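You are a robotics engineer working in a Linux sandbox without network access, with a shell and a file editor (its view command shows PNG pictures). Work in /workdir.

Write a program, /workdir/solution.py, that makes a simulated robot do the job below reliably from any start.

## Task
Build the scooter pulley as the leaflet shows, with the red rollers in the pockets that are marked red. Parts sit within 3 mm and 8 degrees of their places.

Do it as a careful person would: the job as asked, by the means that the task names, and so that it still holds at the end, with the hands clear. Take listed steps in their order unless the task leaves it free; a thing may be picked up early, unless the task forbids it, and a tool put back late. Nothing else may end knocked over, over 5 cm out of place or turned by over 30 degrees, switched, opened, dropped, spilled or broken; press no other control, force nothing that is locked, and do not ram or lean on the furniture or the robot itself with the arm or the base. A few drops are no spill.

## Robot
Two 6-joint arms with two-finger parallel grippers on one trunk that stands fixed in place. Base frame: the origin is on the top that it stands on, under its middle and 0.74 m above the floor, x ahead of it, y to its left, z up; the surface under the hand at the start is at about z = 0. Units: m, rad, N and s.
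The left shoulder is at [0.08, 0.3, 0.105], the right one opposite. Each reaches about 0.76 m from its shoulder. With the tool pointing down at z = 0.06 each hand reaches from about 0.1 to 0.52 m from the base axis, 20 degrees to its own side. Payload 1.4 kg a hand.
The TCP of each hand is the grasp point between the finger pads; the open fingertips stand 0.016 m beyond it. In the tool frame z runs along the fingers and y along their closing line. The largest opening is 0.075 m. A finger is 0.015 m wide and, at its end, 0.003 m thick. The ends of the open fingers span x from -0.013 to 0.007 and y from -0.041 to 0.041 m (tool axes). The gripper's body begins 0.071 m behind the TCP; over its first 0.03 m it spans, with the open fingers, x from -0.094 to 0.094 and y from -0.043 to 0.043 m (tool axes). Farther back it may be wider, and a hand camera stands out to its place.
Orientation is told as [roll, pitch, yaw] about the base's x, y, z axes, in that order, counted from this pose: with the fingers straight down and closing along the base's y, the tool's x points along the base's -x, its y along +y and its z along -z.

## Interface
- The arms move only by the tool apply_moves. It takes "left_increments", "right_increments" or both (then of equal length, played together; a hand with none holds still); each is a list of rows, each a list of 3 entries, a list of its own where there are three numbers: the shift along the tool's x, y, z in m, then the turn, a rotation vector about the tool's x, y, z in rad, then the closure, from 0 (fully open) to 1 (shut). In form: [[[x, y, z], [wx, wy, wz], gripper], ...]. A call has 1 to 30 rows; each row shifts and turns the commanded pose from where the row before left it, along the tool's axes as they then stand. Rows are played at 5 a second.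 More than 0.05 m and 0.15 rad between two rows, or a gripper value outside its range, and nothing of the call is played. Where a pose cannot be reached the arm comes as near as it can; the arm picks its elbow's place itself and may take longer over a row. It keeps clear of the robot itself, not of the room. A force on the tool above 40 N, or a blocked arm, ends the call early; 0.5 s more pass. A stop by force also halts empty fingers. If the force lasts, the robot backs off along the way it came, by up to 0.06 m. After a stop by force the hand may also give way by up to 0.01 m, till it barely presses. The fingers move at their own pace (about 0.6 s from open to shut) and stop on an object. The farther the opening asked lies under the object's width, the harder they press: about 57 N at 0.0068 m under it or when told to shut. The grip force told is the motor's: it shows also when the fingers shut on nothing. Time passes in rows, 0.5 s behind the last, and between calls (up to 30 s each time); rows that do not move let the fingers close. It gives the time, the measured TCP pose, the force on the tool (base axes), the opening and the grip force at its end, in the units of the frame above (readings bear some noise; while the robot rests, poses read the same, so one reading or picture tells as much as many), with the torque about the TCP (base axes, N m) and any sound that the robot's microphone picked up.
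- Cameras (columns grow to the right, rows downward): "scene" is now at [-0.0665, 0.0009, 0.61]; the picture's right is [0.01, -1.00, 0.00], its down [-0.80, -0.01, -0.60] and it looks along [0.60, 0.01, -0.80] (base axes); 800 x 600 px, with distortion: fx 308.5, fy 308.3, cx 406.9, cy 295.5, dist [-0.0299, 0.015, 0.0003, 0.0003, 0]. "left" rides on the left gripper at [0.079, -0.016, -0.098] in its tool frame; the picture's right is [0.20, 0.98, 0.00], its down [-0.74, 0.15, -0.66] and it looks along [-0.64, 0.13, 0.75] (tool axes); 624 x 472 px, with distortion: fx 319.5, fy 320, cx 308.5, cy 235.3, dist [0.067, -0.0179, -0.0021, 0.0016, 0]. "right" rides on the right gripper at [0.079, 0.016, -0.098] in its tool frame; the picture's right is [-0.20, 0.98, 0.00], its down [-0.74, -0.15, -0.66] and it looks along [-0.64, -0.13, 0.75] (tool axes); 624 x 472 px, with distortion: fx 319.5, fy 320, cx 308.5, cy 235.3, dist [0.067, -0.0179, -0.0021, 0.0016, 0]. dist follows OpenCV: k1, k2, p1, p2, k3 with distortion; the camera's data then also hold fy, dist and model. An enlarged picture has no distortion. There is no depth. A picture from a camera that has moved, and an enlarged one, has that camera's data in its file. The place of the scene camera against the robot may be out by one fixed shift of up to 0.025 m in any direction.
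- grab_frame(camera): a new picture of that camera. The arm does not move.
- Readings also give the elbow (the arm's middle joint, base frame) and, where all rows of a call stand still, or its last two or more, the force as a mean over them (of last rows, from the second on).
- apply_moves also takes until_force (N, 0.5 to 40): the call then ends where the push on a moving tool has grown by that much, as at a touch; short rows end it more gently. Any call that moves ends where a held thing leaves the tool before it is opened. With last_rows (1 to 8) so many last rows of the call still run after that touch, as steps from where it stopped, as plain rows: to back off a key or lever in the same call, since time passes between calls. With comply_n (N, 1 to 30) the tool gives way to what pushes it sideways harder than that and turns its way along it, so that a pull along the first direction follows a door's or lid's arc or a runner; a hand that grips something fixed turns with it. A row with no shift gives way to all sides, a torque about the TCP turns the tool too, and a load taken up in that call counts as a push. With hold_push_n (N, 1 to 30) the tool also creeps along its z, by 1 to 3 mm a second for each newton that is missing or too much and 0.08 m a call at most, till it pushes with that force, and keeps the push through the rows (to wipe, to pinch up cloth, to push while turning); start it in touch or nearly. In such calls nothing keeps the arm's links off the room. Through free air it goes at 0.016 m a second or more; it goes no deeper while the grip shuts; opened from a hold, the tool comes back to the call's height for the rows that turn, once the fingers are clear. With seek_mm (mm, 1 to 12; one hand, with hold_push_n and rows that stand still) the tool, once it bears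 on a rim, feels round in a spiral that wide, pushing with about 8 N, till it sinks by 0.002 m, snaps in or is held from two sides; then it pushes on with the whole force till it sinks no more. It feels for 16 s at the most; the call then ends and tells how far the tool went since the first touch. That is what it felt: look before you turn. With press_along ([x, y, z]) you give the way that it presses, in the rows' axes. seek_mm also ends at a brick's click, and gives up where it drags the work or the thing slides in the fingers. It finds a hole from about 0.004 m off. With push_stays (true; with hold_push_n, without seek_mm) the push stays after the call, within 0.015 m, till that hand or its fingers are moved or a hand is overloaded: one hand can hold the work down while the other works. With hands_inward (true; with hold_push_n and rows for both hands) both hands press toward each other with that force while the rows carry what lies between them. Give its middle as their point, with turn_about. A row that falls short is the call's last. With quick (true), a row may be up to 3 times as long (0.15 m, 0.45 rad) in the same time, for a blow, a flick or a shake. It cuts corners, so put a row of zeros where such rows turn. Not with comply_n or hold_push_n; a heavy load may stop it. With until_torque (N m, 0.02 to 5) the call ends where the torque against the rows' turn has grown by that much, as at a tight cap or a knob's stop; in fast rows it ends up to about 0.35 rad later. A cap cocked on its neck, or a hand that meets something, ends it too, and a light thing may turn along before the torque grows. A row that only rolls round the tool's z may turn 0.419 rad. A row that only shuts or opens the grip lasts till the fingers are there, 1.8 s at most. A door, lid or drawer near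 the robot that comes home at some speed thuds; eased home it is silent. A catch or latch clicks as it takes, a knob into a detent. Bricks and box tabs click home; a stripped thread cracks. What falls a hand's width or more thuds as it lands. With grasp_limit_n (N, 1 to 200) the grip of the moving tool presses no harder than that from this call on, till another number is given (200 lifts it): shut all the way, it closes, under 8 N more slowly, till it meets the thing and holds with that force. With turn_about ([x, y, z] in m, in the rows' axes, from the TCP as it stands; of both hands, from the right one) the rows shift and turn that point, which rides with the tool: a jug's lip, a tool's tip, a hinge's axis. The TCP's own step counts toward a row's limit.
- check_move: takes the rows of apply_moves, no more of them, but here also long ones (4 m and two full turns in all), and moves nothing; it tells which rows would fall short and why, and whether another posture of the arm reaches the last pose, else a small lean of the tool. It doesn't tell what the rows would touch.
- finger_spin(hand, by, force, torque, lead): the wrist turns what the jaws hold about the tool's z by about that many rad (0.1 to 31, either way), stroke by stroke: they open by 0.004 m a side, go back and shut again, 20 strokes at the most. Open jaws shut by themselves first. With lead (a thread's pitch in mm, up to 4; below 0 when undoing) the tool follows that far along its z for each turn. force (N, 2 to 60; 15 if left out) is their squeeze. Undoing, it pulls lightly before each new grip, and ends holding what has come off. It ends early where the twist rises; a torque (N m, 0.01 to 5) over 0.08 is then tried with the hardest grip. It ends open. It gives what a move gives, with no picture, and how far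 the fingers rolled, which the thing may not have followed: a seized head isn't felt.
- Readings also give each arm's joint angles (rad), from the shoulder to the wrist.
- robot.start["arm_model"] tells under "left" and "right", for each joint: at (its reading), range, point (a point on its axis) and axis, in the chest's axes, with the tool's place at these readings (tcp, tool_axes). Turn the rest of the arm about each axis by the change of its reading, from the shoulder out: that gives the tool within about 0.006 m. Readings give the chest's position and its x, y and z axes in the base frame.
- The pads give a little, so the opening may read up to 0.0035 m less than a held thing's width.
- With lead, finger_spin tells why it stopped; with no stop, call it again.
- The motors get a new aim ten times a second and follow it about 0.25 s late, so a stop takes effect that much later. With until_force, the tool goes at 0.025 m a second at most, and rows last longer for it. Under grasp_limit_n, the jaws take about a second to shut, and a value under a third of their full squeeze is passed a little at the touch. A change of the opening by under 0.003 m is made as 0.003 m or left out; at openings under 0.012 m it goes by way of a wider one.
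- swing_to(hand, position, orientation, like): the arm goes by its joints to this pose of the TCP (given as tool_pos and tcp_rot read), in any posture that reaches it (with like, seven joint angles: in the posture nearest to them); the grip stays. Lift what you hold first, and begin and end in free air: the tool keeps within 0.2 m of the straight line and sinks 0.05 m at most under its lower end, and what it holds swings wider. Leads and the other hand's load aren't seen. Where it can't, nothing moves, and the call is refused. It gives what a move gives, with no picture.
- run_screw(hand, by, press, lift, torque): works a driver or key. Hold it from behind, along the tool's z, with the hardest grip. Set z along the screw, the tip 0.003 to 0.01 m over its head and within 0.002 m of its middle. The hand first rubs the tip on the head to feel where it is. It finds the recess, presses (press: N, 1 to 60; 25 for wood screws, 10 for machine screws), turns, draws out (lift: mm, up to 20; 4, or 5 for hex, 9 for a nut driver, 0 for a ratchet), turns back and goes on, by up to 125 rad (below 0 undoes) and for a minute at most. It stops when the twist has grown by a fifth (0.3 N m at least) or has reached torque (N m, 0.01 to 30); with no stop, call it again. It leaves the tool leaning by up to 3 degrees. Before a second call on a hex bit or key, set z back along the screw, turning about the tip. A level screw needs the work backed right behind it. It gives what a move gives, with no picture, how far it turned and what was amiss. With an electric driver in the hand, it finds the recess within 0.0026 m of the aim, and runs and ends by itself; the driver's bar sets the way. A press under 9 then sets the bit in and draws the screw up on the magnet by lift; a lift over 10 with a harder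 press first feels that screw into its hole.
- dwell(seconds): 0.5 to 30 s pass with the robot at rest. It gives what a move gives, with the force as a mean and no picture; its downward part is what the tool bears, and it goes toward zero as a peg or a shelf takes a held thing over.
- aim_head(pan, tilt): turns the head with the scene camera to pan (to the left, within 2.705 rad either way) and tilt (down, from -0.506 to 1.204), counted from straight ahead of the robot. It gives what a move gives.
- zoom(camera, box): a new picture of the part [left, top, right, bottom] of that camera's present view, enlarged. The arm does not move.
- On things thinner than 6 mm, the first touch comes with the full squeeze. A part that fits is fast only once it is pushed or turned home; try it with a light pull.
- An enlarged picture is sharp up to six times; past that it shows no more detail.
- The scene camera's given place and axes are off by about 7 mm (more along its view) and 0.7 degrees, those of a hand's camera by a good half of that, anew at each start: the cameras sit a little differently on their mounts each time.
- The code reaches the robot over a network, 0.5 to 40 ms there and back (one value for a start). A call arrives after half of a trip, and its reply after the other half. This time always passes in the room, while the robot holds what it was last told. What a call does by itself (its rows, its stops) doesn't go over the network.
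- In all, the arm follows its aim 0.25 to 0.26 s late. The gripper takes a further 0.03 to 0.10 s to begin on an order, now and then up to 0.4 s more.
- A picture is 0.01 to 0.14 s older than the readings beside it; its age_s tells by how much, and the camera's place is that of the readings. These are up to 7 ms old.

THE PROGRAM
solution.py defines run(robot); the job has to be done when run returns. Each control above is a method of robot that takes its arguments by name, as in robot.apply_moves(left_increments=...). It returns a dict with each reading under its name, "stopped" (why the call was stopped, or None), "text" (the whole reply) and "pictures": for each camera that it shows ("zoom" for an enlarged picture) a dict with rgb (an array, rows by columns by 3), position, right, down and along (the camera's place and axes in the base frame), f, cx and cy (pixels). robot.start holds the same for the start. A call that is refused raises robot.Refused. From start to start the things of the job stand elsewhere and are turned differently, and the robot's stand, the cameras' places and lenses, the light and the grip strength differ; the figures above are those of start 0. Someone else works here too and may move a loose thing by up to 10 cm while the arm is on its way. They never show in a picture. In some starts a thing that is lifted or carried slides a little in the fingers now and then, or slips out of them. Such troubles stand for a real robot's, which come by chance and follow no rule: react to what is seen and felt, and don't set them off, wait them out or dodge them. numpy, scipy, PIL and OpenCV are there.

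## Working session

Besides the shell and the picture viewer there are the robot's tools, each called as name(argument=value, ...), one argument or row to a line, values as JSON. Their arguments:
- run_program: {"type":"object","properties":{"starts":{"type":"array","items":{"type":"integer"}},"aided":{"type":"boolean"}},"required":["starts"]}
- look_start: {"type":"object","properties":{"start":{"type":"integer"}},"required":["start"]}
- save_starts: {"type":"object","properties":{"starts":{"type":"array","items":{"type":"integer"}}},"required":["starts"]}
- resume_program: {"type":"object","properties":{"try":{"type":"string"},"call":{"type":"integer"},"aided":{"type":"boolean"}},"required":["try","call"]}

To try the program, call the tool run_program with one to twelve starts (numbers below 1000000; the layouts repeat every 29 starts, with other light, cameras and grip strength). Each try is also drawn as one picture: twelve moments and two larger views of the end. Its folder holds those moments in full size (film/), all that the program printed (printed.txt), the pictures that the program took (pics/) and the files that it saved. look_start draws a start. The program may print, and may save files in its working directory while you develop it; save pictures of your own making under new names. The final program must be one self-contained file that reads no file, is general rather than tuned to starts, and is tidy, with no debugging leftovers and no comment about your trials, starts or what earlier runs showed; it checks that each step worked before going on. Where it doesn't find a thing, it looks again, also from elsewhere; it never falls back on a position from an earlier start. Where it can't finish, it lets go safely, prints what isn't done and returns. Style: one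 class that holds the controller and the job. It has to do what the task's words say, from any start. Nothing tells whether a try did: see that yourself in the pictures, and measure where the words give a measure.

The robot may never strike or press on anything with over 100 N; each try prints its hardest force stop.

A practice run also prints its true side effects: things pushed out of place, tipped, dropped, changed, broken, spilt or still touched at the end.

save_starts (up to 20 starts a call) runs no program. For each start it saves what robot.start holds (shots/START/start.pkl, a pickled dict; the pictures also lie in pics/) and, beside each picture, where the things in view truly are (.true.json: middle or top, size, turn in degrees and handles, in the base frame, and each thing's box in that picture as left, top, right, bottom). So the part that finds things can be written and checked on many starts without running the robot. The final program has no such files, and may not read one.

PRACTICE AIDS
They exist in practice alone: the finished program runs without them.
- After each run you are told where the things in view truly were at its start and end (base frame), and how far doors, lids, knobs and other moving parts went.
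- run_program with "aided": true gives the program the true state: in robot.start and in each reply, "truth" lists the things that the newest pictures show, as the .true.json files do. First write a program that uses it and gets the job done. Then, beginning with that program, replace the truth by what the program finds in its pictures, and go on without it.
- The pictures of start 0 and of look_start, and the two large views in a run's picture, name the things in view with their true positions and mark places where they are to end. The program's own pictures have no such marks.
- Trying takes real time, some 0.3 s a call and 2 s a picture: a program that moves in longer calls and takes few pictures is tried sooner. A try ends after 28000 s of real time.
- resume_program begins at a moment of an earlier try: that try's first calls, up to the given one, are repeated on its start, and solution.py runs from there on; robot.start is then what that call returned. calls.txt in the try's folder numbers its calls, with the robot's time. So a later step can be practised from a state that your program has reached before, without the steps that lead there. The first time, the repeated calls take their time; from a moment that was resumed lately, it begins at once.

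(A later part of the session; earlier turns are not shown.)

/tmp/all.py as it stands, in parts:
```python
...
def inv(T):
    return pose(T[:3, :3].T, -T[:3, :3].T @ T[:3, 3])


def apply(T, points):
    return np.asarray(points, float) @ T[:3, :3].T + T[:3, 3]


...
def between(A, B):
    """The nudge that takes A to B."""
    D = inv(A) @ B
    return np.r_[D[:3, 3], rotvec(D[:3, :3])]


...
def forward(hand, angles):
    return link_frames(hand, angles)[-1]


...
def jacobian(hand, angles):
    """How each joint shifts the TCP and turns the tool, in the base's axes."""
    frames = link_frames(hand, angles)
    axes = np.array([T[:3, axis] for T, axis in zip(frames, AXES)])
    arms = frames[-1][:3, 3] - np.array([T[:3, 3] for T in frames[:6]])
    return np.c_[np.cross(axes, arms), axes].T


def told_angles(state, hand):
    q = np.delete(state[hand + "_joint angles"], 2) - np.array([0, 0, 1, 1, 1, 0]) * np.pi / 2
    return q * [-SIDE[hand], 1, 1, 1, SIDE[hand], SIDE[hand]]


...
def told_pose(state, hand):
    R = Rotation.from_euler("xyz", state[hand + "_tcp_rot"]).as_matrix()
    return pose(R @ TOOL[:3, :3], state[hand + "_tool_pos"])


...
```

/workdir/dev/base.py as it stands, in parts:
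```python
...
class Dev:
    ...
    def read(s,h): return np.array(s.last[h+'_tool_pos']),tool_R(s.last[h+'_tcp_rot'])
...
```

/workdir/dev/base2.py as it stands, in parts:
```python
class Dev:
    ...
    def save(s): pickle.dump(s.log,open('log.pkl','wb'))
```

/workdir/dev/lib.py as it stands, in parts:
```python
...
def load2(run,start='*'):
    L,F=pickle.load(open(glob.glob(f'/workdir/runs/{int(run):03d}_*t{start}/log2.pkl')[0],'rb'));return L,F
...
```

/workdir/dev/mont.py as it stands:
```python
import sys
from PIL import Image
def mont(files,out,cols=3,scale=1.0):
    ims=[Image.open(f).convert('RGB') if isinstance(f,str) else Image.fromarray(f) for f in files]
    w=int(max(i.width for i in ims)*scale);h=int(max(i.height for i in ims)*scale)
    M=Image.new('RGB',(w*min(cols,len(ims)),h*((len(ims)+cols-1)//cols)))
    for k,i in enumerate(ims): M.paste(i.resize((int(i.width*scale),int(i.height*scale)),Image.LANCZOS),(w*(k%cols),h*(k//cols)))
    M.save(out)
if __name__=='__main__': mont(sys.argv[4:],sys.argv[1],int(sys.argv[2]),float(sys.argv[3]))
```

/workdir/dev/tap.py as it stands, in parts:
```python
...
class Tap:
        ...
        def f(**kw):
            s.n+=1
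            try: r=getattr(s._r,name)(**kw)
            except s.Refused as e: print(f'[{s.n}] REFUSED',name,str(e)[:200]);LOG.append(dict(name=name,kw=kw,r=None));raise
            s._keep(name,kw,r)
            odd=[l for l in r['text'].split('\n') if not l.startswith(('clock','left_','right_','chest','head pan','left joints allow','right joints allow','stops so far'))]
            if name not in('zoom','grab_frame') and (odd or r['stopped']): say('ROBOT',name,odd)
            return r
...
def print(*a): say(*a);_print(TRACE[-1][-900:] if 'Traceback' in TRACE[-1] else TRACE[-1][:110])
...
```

View /tmp/m.png

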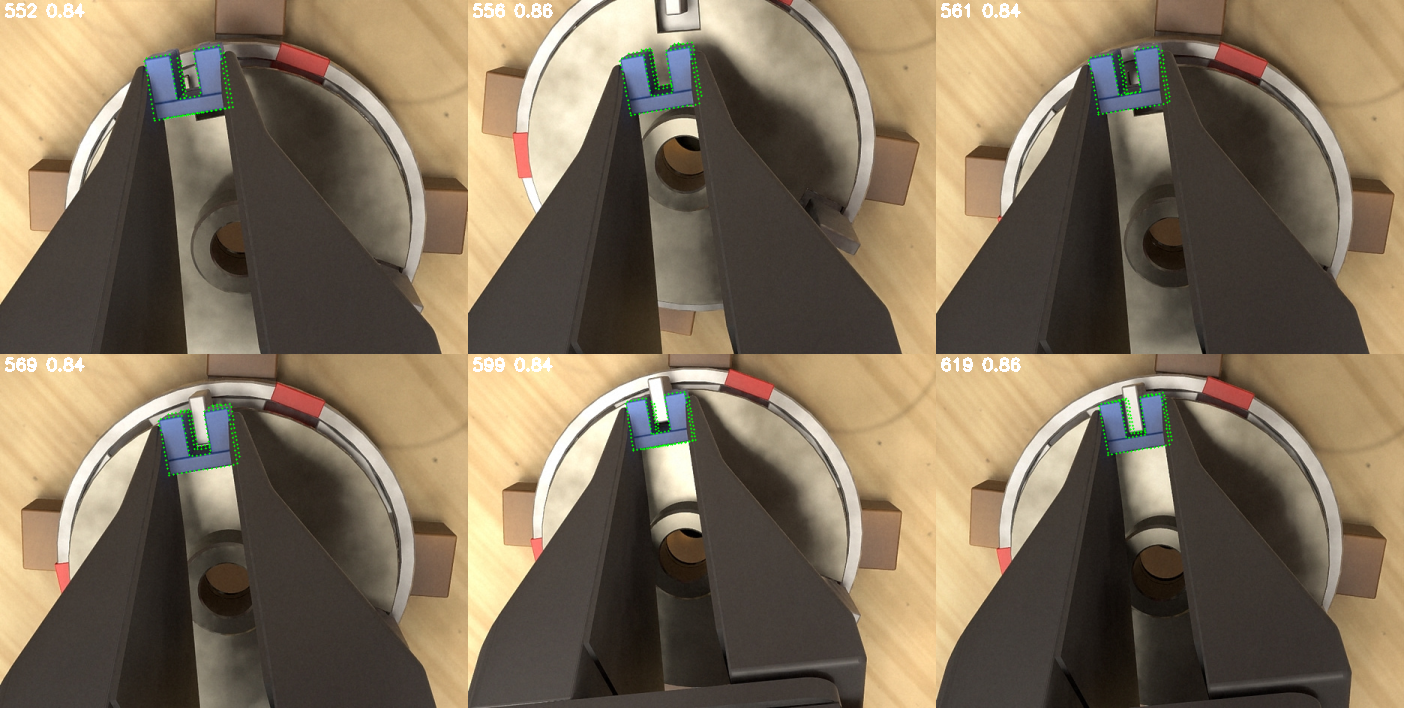

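```bash
cd /workdir; cat > /tmp/a.py <<'E'
exec(open('/workdir/dev/lib.py').read())
L,F=load2('038','143');h='right'
np.set_printoptions(precision=1)
for n in (549,551,555,560,563,568,573,576,580,585):
    r=L[n]['r'];T=told_pose(r,h);q=told_angles(r,h);K=forward(h,q)
    s=[x for x in r.get('truth',[]) if 'shoe' in x['name']];s=min(s,key=lambda c:np.linalg.norm(np.array(c['centre'])-T[:3,3]))
    print(n,(q*1e3).round(),'told-FK',between(K,T)*1e3,'shoe',np.array(s['centre'])*1e3,s['yaw'],s['tilt'],'inFK',apply(inv(K),s['centre'])*1e3,r[h+'_wrist_torque'],r[h+'_joint angles'][2])
print(K);J=jacobian(h,q);print(K[:3,:3].T@J[:3]*1e3)
print(L[551]['r']['text'][:900])
E
python /tmp/a.py
```

```text
549 [ 939.  469.  201. -588. -515. 1524.] told-FK [-0.3  0.2 -0.2  0.3 -0.1 -0.2] shoe [362. -83.  23.] -38.0 0 inFK [-12.   -3.9  11.5] [-0.05, -0.03, 0.0] 0.0
551 [  709.  1100. -1135.   -60.  -502.  1887.] told-FK [-0.4 -0.2  0.2  0.2 -0.1 -0.7] shoe [549. -46.  78.] -33.0 0 inFK [ 0.4 -4.4 20.3] [0.0, -0.01, -0.01] 0.0
555 [ 721.  883. -665. -375. -482. 1990.] told-FK [-0.1  0.   0.1 -1.4  0.1  1.2] shoe [530. -33.  68.] -26.0 1 inFK [-7.3 -5.2 10.3] [0.0, 0.02, 0.02] 0.0
560 [  696.  1068. -1025.  -142.  -482.  1943.] told-FK [-0.4 -0.3 -0.1 -0.4  0.7 -0.8] shoe [549. -44.  65.] -31.0 1 inFK [-3.3 -4.7 16.9] [-0.03, 0.02, -0.03] 0.0
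563 [ 710.  972. -831. -253. -476. 1897.] told-FK [-0.3 -0.2  0.  -0.8  0.9 -0.6] shoe [533. -39.  64.] -32.0 1 inFK [-8.5 -4.5 12.1] [-0.02, 0.01, 0.0] 0.0
568 [ 702. 1044. -967. -168. -482. 1902.] told-FK [0.5 0.2 0.1 0.7 0.  0.7] shoe [542. -45.  63.] -32.0 1 inFK [-4.3 -3.2 15.3] [-0.04, 0.04, -0.01] 0.0
573 [ 707. 1007. -908. -201. -482. 1885.] told-FK [-0.3  0.1  0.1 -0.2 -0.5  0.9] shoe [536. -42.  67.] -33.0 1 inFK [-7.4 -3.5 12.9] [-0.02, -0.01, -0.03] 0.0
576 [  702.  1073. -1035.  -128.  -485.  1878.] told-FK [-0.1 -0.1 -0.2 -1.1 -0.2  1.3] shoe [545. -45.  66.] -34.0 1 inFK [-3.1 -4.3 16.3] [-0.01, 0.0, 0.03] 0.0
580 [ 714. 1021. -927. -183. -497. 1868.] told-FK [-0.4 -0.1  0.   1.   0.1  0.4] shoe [535. -42.  66.] -33.0 0 inFK [-6.9 -3.5 13.6] [-0.02, -0.01, 0.0] 0.0
585 [  702.  1077. -1047.  -121.  -480.  1876.] told-FK [ 0.2  0.  -0.2  0.1  0.3 -0.6] shoe [545. -44.  66.] -34.0 1 inFK [-3.3 -4.7 16.8] [-0.05, 0.01, -0.03] 0.0
[[ 0.7 -0.6  0.4  0.5]
 [-0.5 -0.8 -0.3 -0. ]
 [ 0.5  0.1 -0.9  0.1]
 [ 0.   0.   0.   1. ]]
[[-419.3 -243.7 -167.9  -66.6 -158.6    0. ]
 [-251.2   -5.   127.5  190.9  -50.   -44. ]
 [-236.   449.2  233.8   11.7   42.    -0. ]]
clock: 1037.0
left_tool_pos: [-0.035, 0.5128, 0.1251]
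left_tcp_rot: [-0.002, -0.356, 1.998]
left_contact_force: [-0.2, -0.3, 0.1]
left_wrist_torque: [-0.03, 0.02, -0.03]
left_finger_gap: 0.0694
left_grasp_force: 0.0
left_joint angles: [-1.991, -0.314, 0.0, 2.086, 1.014, 1.571, 0.007]
left_elbow: [0.0851, 0.2439, 0.3562]
right_tool_pos: [0.5386, -0.0429, 0.0954]
right_tcp_rot: [0.068, 0.506, 2.59]
right_contact_force: [0.7, -0.4, 0.2]
right_wrist_torque: [0.0, -0.01, -0.01]
right_finger_gap: 0.015
right_grasp_force: 59.0
right_joint angles: [0.709, 1.1, 0.0, 0.436, 1.511, 2.073, -1.887]
right_elbow: [0.254, -0.1341, 0.225]
chest position: [-0.0001, -0.0001, 0.1049]
chest axes: [[1.0, 0.0, 0.0], [0.0, 1.0, 0.0], [0.0, 0.0, 1.0]]
head pan, tilt: [-0.169, 0.96]
```

```bash
cd /workdir; ls runs/038_start143/film | head -20; grep -n "^55[0-6]" runs/038_start143/calls.txt | cut -c1-120; python - <<'E'
from PIL import Image
im=Image.open('/workdir/runs/038_start143/film.png');print(im.size);im.thumbnail((1500,1500));im.save('/tmp/f.png')
E
```

```text
00_0s.png
01_50s.png
02_104s.png
03_148s.png
04_237s.png
05_334s.png
06_527s.png
07_703s.png
08_869s.png
09_1021s.png
10_1258s.png
11_1407s.png
550:550 1036.3 s apply_moves
551:551 1037.0 s swing_to
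552:552 1037.1 s zoom
553:553 1039.4 s apply_moves
554:554 1041.0 s apply_moves
555:555 1042.5 s apply_moves
556:556 1042.5 s zoom
(1280, 1000)
```

View /tmp/f.png

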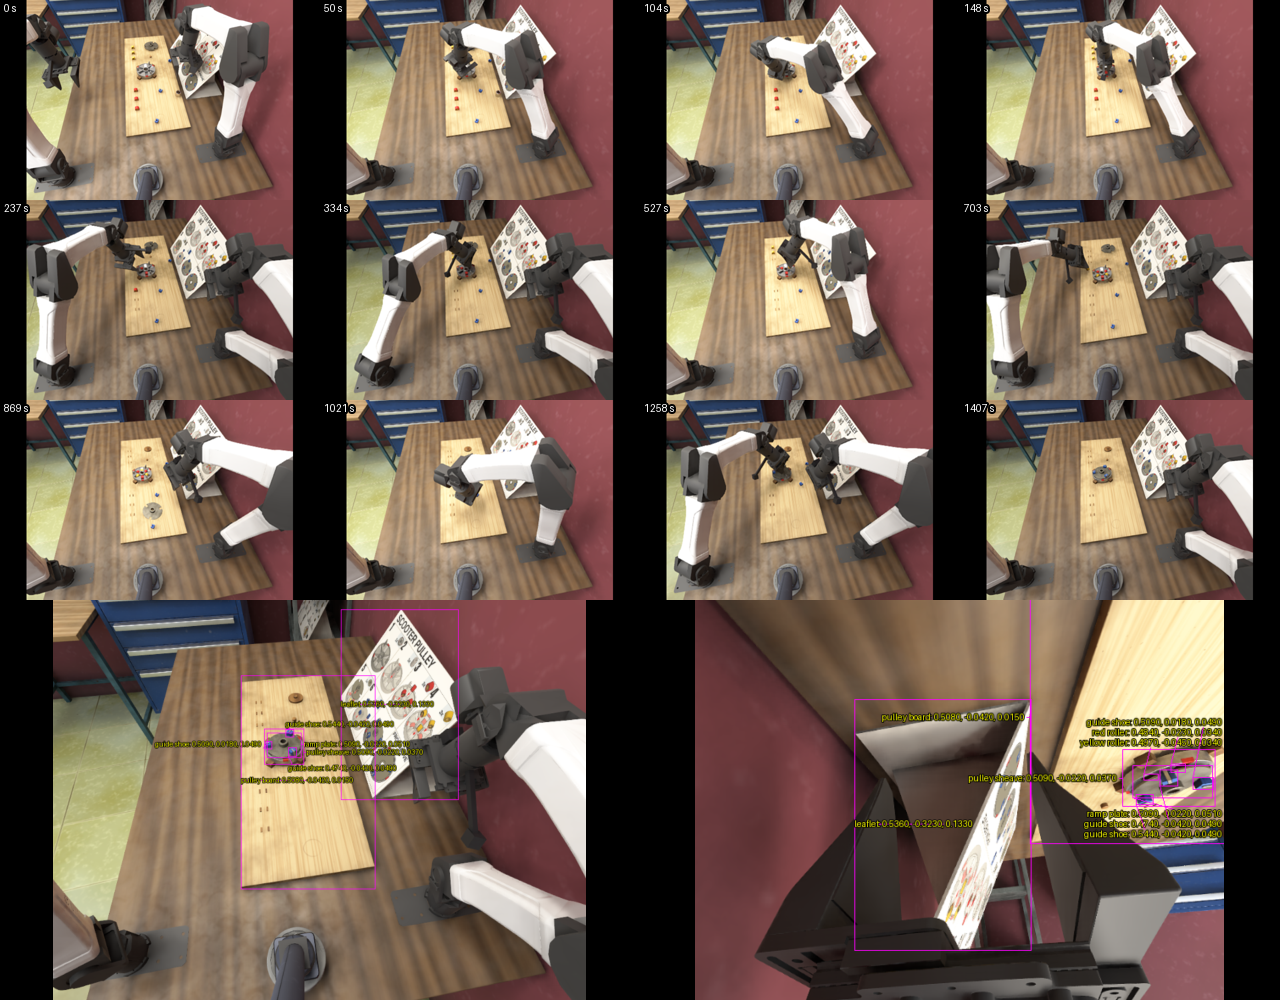

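```bash
cd /workdir && ls && wc -l src/*.py && cat src/*.py > /tmp/clean.py && python -c "import ast;ast.parse(open('/tmp/clean.py').read());print('ok')" && python dev/lint.py -v | tail -5; grep -n "open(\|pickle\|truth\|np.save\|imwrite\|import " /tmp/clean.py
```

```text
__pycache__
bak
dev
pics
runs
shots
solution.py
src
start0
    23 src/00_header.py
    76 src/10_geometry.py
    96 src/15_arm.py
    66 src/20_shapes.py
   111 src/25_parts.py
   208 src/30_vision.py
   261 src/40_finding.py
   206 src/50_room.py
   225 src/55_grasps.py
   636 src/60_class.py
   514 src/70_job.py
  2422 total
ok
unused local kind seats_for
unused local kind at_hand
unused local fit_from see_plate
unused: []
long: []
7:from types import SimpleNamespace as Record
9:import cv2
10:import numpy as np
11:from scipy.ndimage import gaussian_filter1d
12:from scipy.optimize import least_squares
13:from scipy.sparse.csgraph import dijkstra
14:from scipy.spatial import KDTree
15:from scipy.spatial.transform import Rotation
2305:    def reopen(self, part):
2341:                self.reopen(self.plate())
2359:            self.reopen(part)
```

```bash
cd /workdir && cat src/70_job.py
```

```text
    # ------------------------------------------------------------ picking

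    def sight(self, arm, part):
        """Looks at a lying part with the hand's camera and corrects its pose."""
        kind = part.kind
        view = self.screened(self.hand_look(arm, ball_round(part.T[:3, 3], kind.size + 0.016)))
        guesses = [pose(rz(yaw) @ part.T[:3, :3], part.T[:3, 3] + rise * UP)
                   for rise in (0, 0.006) for yaw in (0, -0.15, 0.15)]
        fits = [rate(view, kind, *best_fit(view, kind.shape, [T], 0.014, height=0.003)) for T in guesses]
        fit = favourite(fits, 1.03)
        fit = favourite([fit, self.identify(view, kind, project(view, fit.seen[:3, 3]))])
        if fit.quality < kind.enough or self.built_at(kind, fit.T):
            self.forget(part)
            raise RuntimeError(f"the {kind.name} is no longer where it was seen")
        part.T = fit.T

    def forget(self, part):
        self.lying = [other for other in self.lying if other is not part]
        self.lost_at = part.T[:3, 3]

    def approach(self, plan):
        """Hovers over the part and looks, till the plan that follows from the picture suits the hand's pose."""
        arm, part = plan.arm, plan.part
        for _ in range(4):
            self.set_gap(arm, plan.width + max(FIT.spare, plan.manner.spare))
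            expected = part.T @ plan.grasp @ plan.lead
            self.travel(arm, lifted(arm.name, angles_for(arm, expected)[0], HOVER))
            self.sight(arm, part)
            plan = self.plan([arm], [part])
            if (np.abs(between(expected, part.T @ plan.grasp @ plan.lead)) < np.repeat([0.012, 0.3], 3)).all():
                return plan
        raise RuntimeError(f"the pose of the {part.kind.name} is unclear")

    def reach_for(self, plan):
        """Shuts the fingers on the part; a little higher if they stop too wide, on what it lies in.

        A stretched arm has play, so it looks once more from just above.
        """
        arm, part, manner = plan.arm, plan.part, plan.manner
        goal, middle = part.T @ plan.grasp, part.T[:3, 3]
        if manner is STRETCH:
            self.land(arm, raised(arm.name, angles_for(arm, goal)[0], 0.012), 0.003)
            self.sight(arm, part)
            goal = shifted(goal, (part.T[:3, 3] - middle).clip(-0.006, 0.006))
            plan.grasp = inv(part.T) @ goal
        self.set_gap(arm, plan.width + manner.spare)
        for higher in (0, 0.0025, 0.005):
            if higher:
                self.grip(arm, plan.width + manner.spare)
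            T = shifted(goal, higher * shallower(goal))
            self.land(arm, angles_for(arm, T @ plan.lead)[0])
            if manner.press:
                self.move(arm, [(angles_for(arm, shifted(T, -manner.press * shallower(T)))[0], 0.004, None)])
            self.grip(arm, 0)
            if self.gap(arm) < plan.width + 0.0005 or manner is SCOOP:
                return

    def pick(self, plan):
        plan = self.approach(plan)
        arm, part, kind = plan.arm, plan.part, plan.part.kind
        self.reach_for(plan)
        self.forget(part)
        turn, narrowest = plan.grasp[:3, :3].T, plan.width
        if plan.manner.low:
            turn = squared_up(kind, turn)
        if plan.manner is FREE:
            usual = grasps_of(kind)[0]
            turn, narrowest = usual[len(usual) // 2, :3, :3].T, min(width for _, width in kind.spans) / 1000
        taken = pose(turn, (inv(self.tool(arm)) @ part.T)[:3, 3] * [1, 0, 1])
        arm.held = Record(kind=kind, T=taken, taken=taken, width=self.gap(arm) + 0.001, source=part.T, plan=plan,
                          fits=plan.manner is FIT)
        if not max(narrowest - 0.004, 0.001) < self.gap(arm) < plan.width + 0.0005:
            self.let_go(arm)
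            raise RuntimeError(f"the fingers did not get the {kind.name}")

    def holds(self, arm):
        return self.gap(arm) > min(0.009, arm.held.plan.width - 0.002)

    def check_grip(self, arm):
        held = arm.held
        if not self.holds(arm):
            raise RuntimeError(f"the fingers have lost the {held.kind.name}")
        if held.fits and abs(self.gap(arm) - held.width) > 0.003:
            held.fits = False
            raise RuntimeError(f"the {held.kind.name} has turned in the fingers")

    def fetch(self, kind):
        """Picks up a part of this kind, unless it proves to be seated or the board has to come nearer first."""
        if self.missing(kind):
            self.search(kind)
        if not self.seats_for(kind) or self.found_seated(kind):
            return
        parts = self.at_hand(kind)
        try:
            arm = self.plan(self.arms, parts).arm
        except RuntimeError:
            middle = parts[0].T[:3, 3]
            if far_off(middle) and on_board(self.board, middle) and self.board_slack > BOARD_PULL / 2:
                self.draw_board()
                return
            arm = self.visit(middle)
            if arm:
                self.sight(arm, parts[0])
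            arm = self.plan(self.arms, parts).arm
        self.engage(arm)
        self.pick(self.plan([arm], parts))

    def draw_board(self):
        """Pulls the board a little nearer, by a block of the sheave's fixture, and maps it anew."""
        poses, way = board_grasps(self.board)
        gap, pull = 0.036, self.board_slack * way
        costs = np.array([sum(self.pose_costs(arm, T, gap, ((0, 0), (HOVER, 2))) for T in (poses, shifted(poses, pull)))
                          + 10 * np.abs(angles_for(arm, poses)[0][:, 4]) for arm in self.arms])
        if costs.min() == np.inf or apply(shifted(self.board, pull), BOARD.lines)[..., 0].min() < 0.1:
            raise RuntimeError("a part is out of reach, and the board can't be drawn nearer")
        j, k = np.unravel_index(np.argmin(costs), costs.shape)
        arm, before = self.arms[j], self.board[:3, 3]
        self.engage(arm)
        self.set_gap(arm, gap)
        self.travel(arm, lifted(arm.name, angles_for(arm, poses[k])[0], HOVER))
        self.see_sheave(self.hand_look(arm, ball_round(apply(self.sheave, 0.02 * UP), 0.065)))
        self.land(arm, angles_for(arm, shifted(poses[k], self.sheave[:3, 3] - apply(self.board, FIXTURE)))[0])
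        self.grip(arm, 0)
        try:
            self.haul(arm, way, self.board_slack)
        finally:
            self.relax(arm)
            self.grip(arm, gap)
            self.follow_board(pull)
            self.board_slack -= np.linalg.norm(self.board[:3, 3] - before)

    def haul(self, arm, way, length):
        """Draws what the fingers hold along by nearly this length; the soft arm has to be aimed well ahead of it."""
        start = self.tool(arm)
        for ahead in np.arange(length, length + 0.05, 0.005):
            if self.gap(arm) < 0.01:
                raise RuntimeError("the fingers have no hold of the board")
            self.move(arm, [(angles_for(arm, shifted(start, ahead * way))[0], 0.003, None)])
            if (apply(self.tool(arm), FINGERTIP) - apply(start, FINGERTIP)) @ way > length - 0.003:
                return

    def at_hand(self, kind):
        """The parts of a kind to choose from; those that lie on the pulley have to go first."""
        parts = [part for part in self.lying if part.kind is kind]
        return [part for part in parts if self.on_sheave(part.T[:3, 3])] or parts

    def engage(self, arm):
        if self.working is self.other(arm):
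            self.park(self.working)
        self.working = arm
        if not arm.calibrated:
            self.calibrate(arm)

    # ------------------------------------------------------------ measuring at the sheave

    def see_load(self, arm, view):
        """Measures the held part, which may have slid or turned in the plane between the fingers.

        The plate may also have spun on its hub. A shoe is a little nearer than it looks, as its edges are rounded.
        """
        def fit_from(T):
            return rate(view, kind, fit_in_room(view, kind.shape, T, level_prior(T, **spreads)))

        held, kind, flat = arm.held, arm.held.kind, pose(rx(np.pi / 2))
        view = Record(**{**vars(view), "camera": flat @ arm.eye})
        T, spreads = flat @ held.taken, dict(shift=0.0015, height=0.0004, tilt=0.012, yaw=0.04)
        turns = [0] if kind.rests is ROLLER_RESTS else np.arange(-0.45, 0.46, 0.075)
        slid = best_fit(view, kind.shape, [pose(rz(turn) @ T[:3, :3], T[:3, 3]) for turn in turns], 0.009, **spreads)
        slid += best_fit(view, kind.shape, [T], 0.009, **spreads) if kind is SHOE else []
        kept = fit_from(T)
        for fit in slid:
            rate(view, kind, fit).quality *= 1 - 0.25 * (kind is SHOE) * turn_between(fit.T, T)
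        best = favourite([kept] + [fit for fit in slid if fit.quality > kind.enough])
        if kind is PLATE:
            best = favourite([best] + [fit_from(best.T @ pose(rz(spin))) for spin in (-0.1, -0.05, 0.05, 0.1)], 1.03)
        if best is not kept or kind is PLATE and turn_between(best.T, T) > 0.04:
            held.taken = inv(flat) @ best.T
        held.T = shifted(inv(flat) @ best.T, 0.0015 * (kind is SHOE) * unit(arm.eye[:3, 3] * [1, 0, 1]))
        return best

    def see_sheave(self, view, covers=()):
        """Corrects the poses of the sheave and of the plate on it, which the built parts and the covers partly hide."""
        whole = joined(self.sheave_shape, *self.solids([*self.built, *covers]))
        level = levelled(self.sheave, BOARD_TOP)
        fit, = best_fit(view, whole, [level], 0.007, tilt=0.01, yaw=0.05)
        for yaw in (0, 0.2, -0.2, 0.4, -0.4):
            if fit.share < 0.55:
                other = best_slide(view, whole, level @ pose(rz(yaw)), 0.02)
                fit = other if other.share > fit.share + 0.07 * (yaw != 0) else fit
        if fit.share < 0.4:
            raise RuntimeError("the sheave is no longer where it was seen")
        self.sheave = fit.T
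        others = [part for part in self.built if part.kind is not PLATE]
        view.screens = np.r_[view.screens, apply(fit.seen, joined(self.sheave_shape, *self.solids(others)).faces)]
        if self.plate():
            self.see_plate(view, covers, yaw_of(inv(level) @ fit.T))
        return fit

    def see_plate(self, view, covers, turned):
        """Corrects the plate's pose on the sheave. If no notch shows, the sheave is taken to have turned under it."""
        def fit_from(T):
            T = self.sheave @ T
            return rate(view, PLATE, fit_in_room(view, covered, T, level_prior(T, 0.002, 0.0003, 0.01, spread), 0.0008))

        plate = self.plate()
        covered = joined(PLATE.shape, *[moved(inv(plate.T), solid) for solid in self.solids(covers)])
        level = levelled(plate.T, PLATE_HEIGHT)
        points, along = seen_outline(view, covered, inv(view.camera) @ self.sheave @ level, view.screens, 0.001)
        notch_shows = (np.abs((unit(points) * along).sum(1)) > 0.8).sum() >= 8
        yaws, spread = ((0, -0.035, 0.035, -0.07, 0.07), 0.03) if notch_shows else ([-turned], 0.0003)
        best = favourite([fit_from(level @ pose(rz(yaw))) for yaw in yaws], 1.02)
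        if any(arm.held for arm in self.arms):
            level = levelled(inv(self.sheave) @ best.T, PLATE_HEIGHT)
            guesses = [tipped(level, place, angle) for place in self.seats_for(SHOE) for angle in (0.06, 0.14, 0.22)]
            best = favourite([best] + [fit_from(T) for T in guesses], 1.04)
        plate.T = inv(self.sheave) @ best.T
        view.screens = np.r_[view.screens, apply(best.seen, PLATE.shape.faces)]

    def look_in_hand(self, arm):
        """Measures the sheave and the held part in one picture."""
        self.check_grip(arm)
        held = arm.held
        load = ball_round(apply(self.tool(arm), held.T[:3, 3]), held.kind.size + 0.005)
        view = self.hand_look(arm, np.r_[apply(self.sheave, arc(0.054, 0.024, count=12)), load])
        self.see_sheave(behind(view, apply(inv(arm.eye) @ held.T, held.kind.shape.faces)))
        self.see_load(arm, self.screened(view))

    def inspect(self, arm, place, unsure=False):
        """The pose, in the sheave's frame, of the part in or askew on this seat; None if none is to be seen there."""
        kind = place.kind
        view = self.hand_look(arm, apply(self.sheave, np.r_[arc(0.056, 0.02, count=12), arc(0.053, 0.048, count=12)]))
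        self.see_sheave(view, [Record(kind=kind, T=place.home)])
        home = self.sheave @ place.home
        spreads = dict(shift=place.play[0], height=place.play[1], tilt=0.003 if kind is BOSS else 0.03, yaw=0.05)
        guesses = [shifted(home, height * UP) for height in np.arange(0, place.entry - place.home[2, 3] + 0.002, 0.002)]
        fits = [fit_in_room(view, kind.shape, home, level_prior(home, **spreads))]
        fits += best_fit(view, kind.shape, guesses, 0.005, **spreads)
        fit = favourite([rate(view, kind, fit) for fit in fits], 1.25)
        if kind.colour and fit.quality < 0.5:
            fit = favourite([fit, self.identify(view, kind, project(view, fit.seen[:3, 3]))], 1.4)
        if fit.quality < (BEYOND_DOUBT if unsure and not kind.colour else 0.9 * kind.enough):
            return None
        return inv(self.sheave) @ fit.T

    # ------------------------------------------------------------ placing

    def choose_seat(self, arm):
        """The seat for the held part, and the part's pose over it in the sheave's frame: None if it can't get there."""
        kind, grasps = arm.held.kind, inv(arm.held.T)[None]
        seats = self.seats_for(kind)
        cost = self.place_costs(arm, kind, seats, grasps, arm.held.width)[0]
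        detours = self.detour(arm, self.place_poses(kind, seats, grasps, lambda s: s.entry))[0]
        j, k = np.unravel_index(np.argmin(detours if self.on_posts(arm) else cost + 0.3 * detours), cost.shape)
        return seats[j], seats[j].T @ kind.alike[k] if arm.held.fits and cost[j, k] < np.inf else None

    def on_posts(self, arm):
        """Whether the hand holds the plate down between the posts."""
        x, y, z = self.carried_pose(arm)[:3, 3]
        return arm.held.kind is PLATE and np.hypot(x, y) < 0.008 and z < 0.04

    def propped(self, arm):
        """Whether the hand holds the plate with some of its rim well above the seat."""
        rim = apply(self.carried_pose(arm), arc(PLATE.size, 0, count=12))
        return arm.held.kind is PLATE and rim[:, 2].max() > PLATE_HEIGHT + 0.007

    def over(self, arm, place, target, at):
        """The angles that hold the part at a point given in the seat's axes."""
        T = self.sheave @ shifted(target, place.axes[:3, :3] @ at)
        angles, room = angles_for(arm, T @ inv(arm.held.T))
        if room < -0.04:
            raise RuntimeError(f"the {arm.held.kind.name} can't be brought to its seat as it is held")
        return angles

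    def carried_pose(self, arm):
        """The held part's pose in the sheave's frame."""
        return inv(self.sheave) @ self.tool(arm) @ arm.held.T

    def lower(self, arm, place, target, leeway):
        """Sinks the part into its seat, with a few newtons at most; whether it went in, but for the leeway."""
        if place.kind is SHOE:
            return self.slide_down(arm, place, target)
        for beyond in (0, 0.003, 0.006):
            self.move(arm, [(self.over(arm, place, target, (place.release - beyond) * UP), 0.005, None)])
            self.look_in_hand(arm)
            _, aside, height = off_seat(place, target, self.carried_pose(arm))[:3]
            if height + max(abs(aside) - 0.001, 0) < place.caught + leeway:
                return True
        return False

    def slide_down(self, arm, place, target):
        """Sinks a shoe with its back leaning on the post.

        It also leans toward the plate's notch, more so each time that its foot comes to bear on the plate:
        that turns the post to the notch. A plate that lies too far out is drawn back with the foot.
        As the fingertips may come to bear before the foot is well in, less depth will do as the attempts go on.
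        """
        def go(*points):
            self.move(arm, [(self.over(arm, place, target, at), 0.004, None) for at in points])

        for height in (0.0465, 0.0435, 0.0405):
            if self.carried_pose(arm)[2, 3] > 0.048:
                go(height * UP)
        notch = notch_offset(self.plate().T, place)[1]
        side = notch + np.clip(0.8 * notch, -0.001, 0.001)
        for attempt in range(6):
            lean, leeway = 0.006 + 0.0004 * attempt, 0.0003 * min(attempt, 3)
            go([lean, side, 0.0435])
            for beyond in (0.001, 0.004, 0.007):
                go([lean, side, place.release - beyond])
                self.look_in_hand(arm)
                _, aside, height = off_seat(place, target, self.carried_pose(arm))[:3]
                outward, notch, risen = notch_offset(self.plate().T, place)
                caught = height - min(risen, 0) < place.caught + leeway
                if caught or height > 0.047:
                    return caught
                if risen < -0.0005:
                    break
            back = [0.0005 if outward > 0.0005 else lean, side]
            side += (1 + attempt / 4) * np.clip(1.2 * (notch - aside), -0.0009, 0.0009)
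            go([*back, 0.037 - beyond], [*back, 0.0435], [0.002, side, 0.0435])
        return False

    def thread(self, arm, place, target):
        """Lines the plate's notches up over the posts, and brings it down between them."""
        for _ in range(4):
            self.land(arm, raised(arm.name, self.over(arm, place, target, place.entry * UP), 0.019), hop=0.008)
            self.look_in_hand(arm)
            miss = off_seat(place, target, self.carried_pose(arm))
            if np.hypot(*miss[:2]) + PLATE.size * abs(miss[5]) < 0.0025:
                break
        self.move(arm, [(self.over(arm, place, target, (place.entry + 0.003) * UP), 0.005, None)])

    def insert(self, arm, place, target):
        """Lines the held part up just over its seat till the picture agrees, and sinks it in; whether that worked.

        Slanting fingers may come to bear on the sheave first, so a part that keeps stopping short gets some leeway.
        """
        plate, entry, balks = place.kind is PLATE, place.entry * UP, 0
        near, hop = 0.0004 + 0.7 * place.slack[1], 0.007 if plate else 0.013
        if not self.on_posts(arm):
            self.carry(arm, raised(arm.name, self.over(arm, place, target, entry), 0.027 if plate else 0.014))
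        self.look_in_hand(arm)
        if plate and not self.on_posts(arm):
            self.thread(arm, place, target)
        for attempt in range(16):
            self.land(arm, self.over(arm, place, target, entry), near, hop)
            self.look_in_hand(arm)
            miss = off_seat(place, target, shifted(self.carried_pose(arm), -entry))
            lined_up = (np.abs(miss) < place.slack * (1 + attempt / 10)).all()
            if lined_up and (plate or self.lower(arm, place, target, 0.0005 * min(balks, 3))):
                return True
            balks += lined_up or self.propped(arm)
            if balks == (2 if plate or place.kind is SHOE else 5):
                break
        return False

    def let_go(self, arm):
        """Opens the fingers a little and draws the hand back."""
        plan, arm.held = arm.held.plan, None
        self.relax(arm)
        self.grip(arm, self.gap(arm) + plan.manner.parting)
        if plan.manner is SCOOP:
            self.move(arm, [(angles_for(arm, self.tool(arm) @ plan.lead)[0], 0.008, None)])
        self.move(arm, [(raised(arm.name, self.angles(arm), HOVER), 0.012, None)])

    def confirm(self, arm, place, unsure=False):
        """Whether a part is at this seat. It counts as built in if it sits right; else it is to be picked up again."""
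        self.grip(arm, 0.07)
        T = self.inspect(arm, place, unsure)
        if T is None:
            return False
        if seated(place, T) and (place.kind is not PLATE or all(notch_fits(T, s) for s in self.seats_for(SHOE))):
            self.count_in(place, T)
        else:
            self.lying.append(Record(kind=place.kind, T=self.sheave @ T))
        return True

    def found_seated(self, kind):
        """Takes a better look at a small part that seems to lie just off a seat; whether it sits in it after all."""
        for part in self.at_hand(kind) if kind is not PLATE else []:
            for place in self.seats_for(kind):
                home = (self.sheave @ place.home)[:3, 3]
                arm = np.linalg.norm(part.T[:3, 3] - home) < 0.012 and self.visit(home)
                T = self.inspect(arm, place, unsure=True) if arm else None
                if T is not None and seated(place, T):
                    self.forget(part)
                    self.count_in(place, T)
                    return True
        return False

    def count_in(self, place, T):
        self.open_seats = [other for other in self.open_seats if other is not place]
        self.built.append(Record(kind=place.kind, T=T, seat=place))
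        self.lying = [part for part in self.lying if not self.built_at(part.kind, part.T)]
        self.reviewed &= place.kind.rests is not ROLLER_RESTS

    def reopen(self, part):
        self.built = [other for other in self.built if other is not part]
        self.open_seats.append(part.seat)
        self.lying.append(Record(kind=part.kind, T=self.sheave @ part.T))

    def set_down(self, arm):
        """Puts the held part on the board."""
        held, T = arm.held, self.release_pose(arm)
        self.carry(arm, raised(arm.name, angles_for(arm, T @ inv(held.T))[0], 0.012))
        self.check_grip(arm)
        goal = T @ inv(held.T)
        load = ball_round(apply(self.tool(arm), held.T[:3, 3]), held.kind.size + 0.015)
        self.see_load(arm, self.hand_look(arm, load))
        goal = shifted(goal, (T - goal @ held.T)[:3, 3] - 0.001 * UP)
        self.move(arm, [(angles_for(arm, goal)[0], 0.006, None)])
        middle = np.r_[apply(self.tool(arm), held.T[:3, 3])[:2], T[2, 3]]
        self.lying.append(Record(kind=held.kind, T=pose(settling(held.kind, T[None, :3, :3])[0][0], middle)))
        self.let_go(arm)

    # ------------------------------------------------------------ the job

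    def build_in(self, arm):
        """Fits the held part, or else sets it down.

        If a shoe doesn't go in, the plate is to be lined up anew; if the plate doesn't, something under it is amiss.
        """
        place, target = self.choose_seat(arm)
        if target is not None and self.insert(arm, place, target) or self.on_posts(arm) and not self.propped(arm):
            self.let_go(arm)
            if not self.confirm(arm, place):
                raise RuntimeError(f"the {place.kind.name} is not at its seat")
            return
        self.set_down(arm)
        if target is not None:
            print(f"Setback: the {place.kind.name} does not go into its seat")
            if place.kind is SHOE:
                self.reopen(self.plate())
            elif place.kind is PLATE:
                self.reviewed = False

    def advance(self):
        """Takes the leaflet's next step; the rollers are looked over once more before the plate hides them."""
        kind = next(kind for kind in KINDS if self.seats_for(kind))
        if kind is PLATE and not self.reviewed:
            self.review()
        elif not any(arm.held for arm in self.arms):
            self.fetch(kind)
        for arm in self.arms:
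            if arm.held:
                self.build_in(arm)

    def review(self):
        """Looks over the rollers or, once the plate is on, the shoes; one that is off its seat is fitted again."""
        for part in [part for part in self.built if part.kind is SHOE or part.kind.colour and not self.plate()]:
            self.reopen(part)
            self.found_seated(part.kind)
        self.reviewed = True

    def recover(self):
        """Takes stock after a setback. A part that was lost over a seat may have fallen into it."""
        for arm in self.arms:
            if arm.held and not self.holds(arm):
                seats, at = self.seats_for(arm.held.kind), self.carried_pose(arm)[:3, 3]
                self.lost_at = apply(self.sheave, np.minimum(at, [1, 1, 0.036]))
                self.let_go(arm)
                for place in seats:
                    if np.linalg.norm(at[:2] - place.T[:2, 3]) < 0.01:
                        self.confirm(arm, place, unsure=True)
        if not any(arm.held for arm in self.arms):
            self.survey()

    def assemble(self):
        """Fits part after part; gives up after some tries in a row that bring no headway."""
        trouble, most, tries = None, 0, 0
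        while self.open_seats or trouble:
            if tries == 12:
                raise RuntimeError(trouble or "a part does not stay in its seat")
            try:
                if trouble:
                    self.recover()
                trouble = None
                if self.open_seats:
                    self.advance()
                if not self.open_seats:
                    self.review()
            except self.setbacks as setback:
                trouble = setback
                print("Setback:", setback)
            most, tries = (len(self.built), 0) if len(self.built) > most else (most, tries + 1)

    def withdraw(self):
        """Sets down what is still held, and folds the arms."""
        for _ in range(3):
            try:
                for arm in self.arms:
                    if arm.held and self.holds(arm):
                        self.set_down(arm)
                self.park_both()
                return
            except self.setbacks as setback:
                print("Setback:", setback)

    def build(self):
        try:
            self.find_work()
            self.survey()
            self.outset = self.overview()
            self.assemble()
            print("The pulley is built.")
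        except self.setbacks as trouble:
            print("Stopped:", trouble)
            left = [place.kind for place in self.open_seats] if self.built else KINDS
            print("Not done:", ", ".join(kind.name for kind in left) or "the last check")
        self.withdraw()


def run(robot):
    PulleyBuilder(robot).build()
```

```bash
cd /workdir && rm -rf bak/src_038 && cp -r src bak/src_038 && cat src/*.py > solution.py && python -c "import solution; print('ok')" && grep -c "" solution.py && grep -n "tap\b" solution.py | head
```

```text
ok
2422
```

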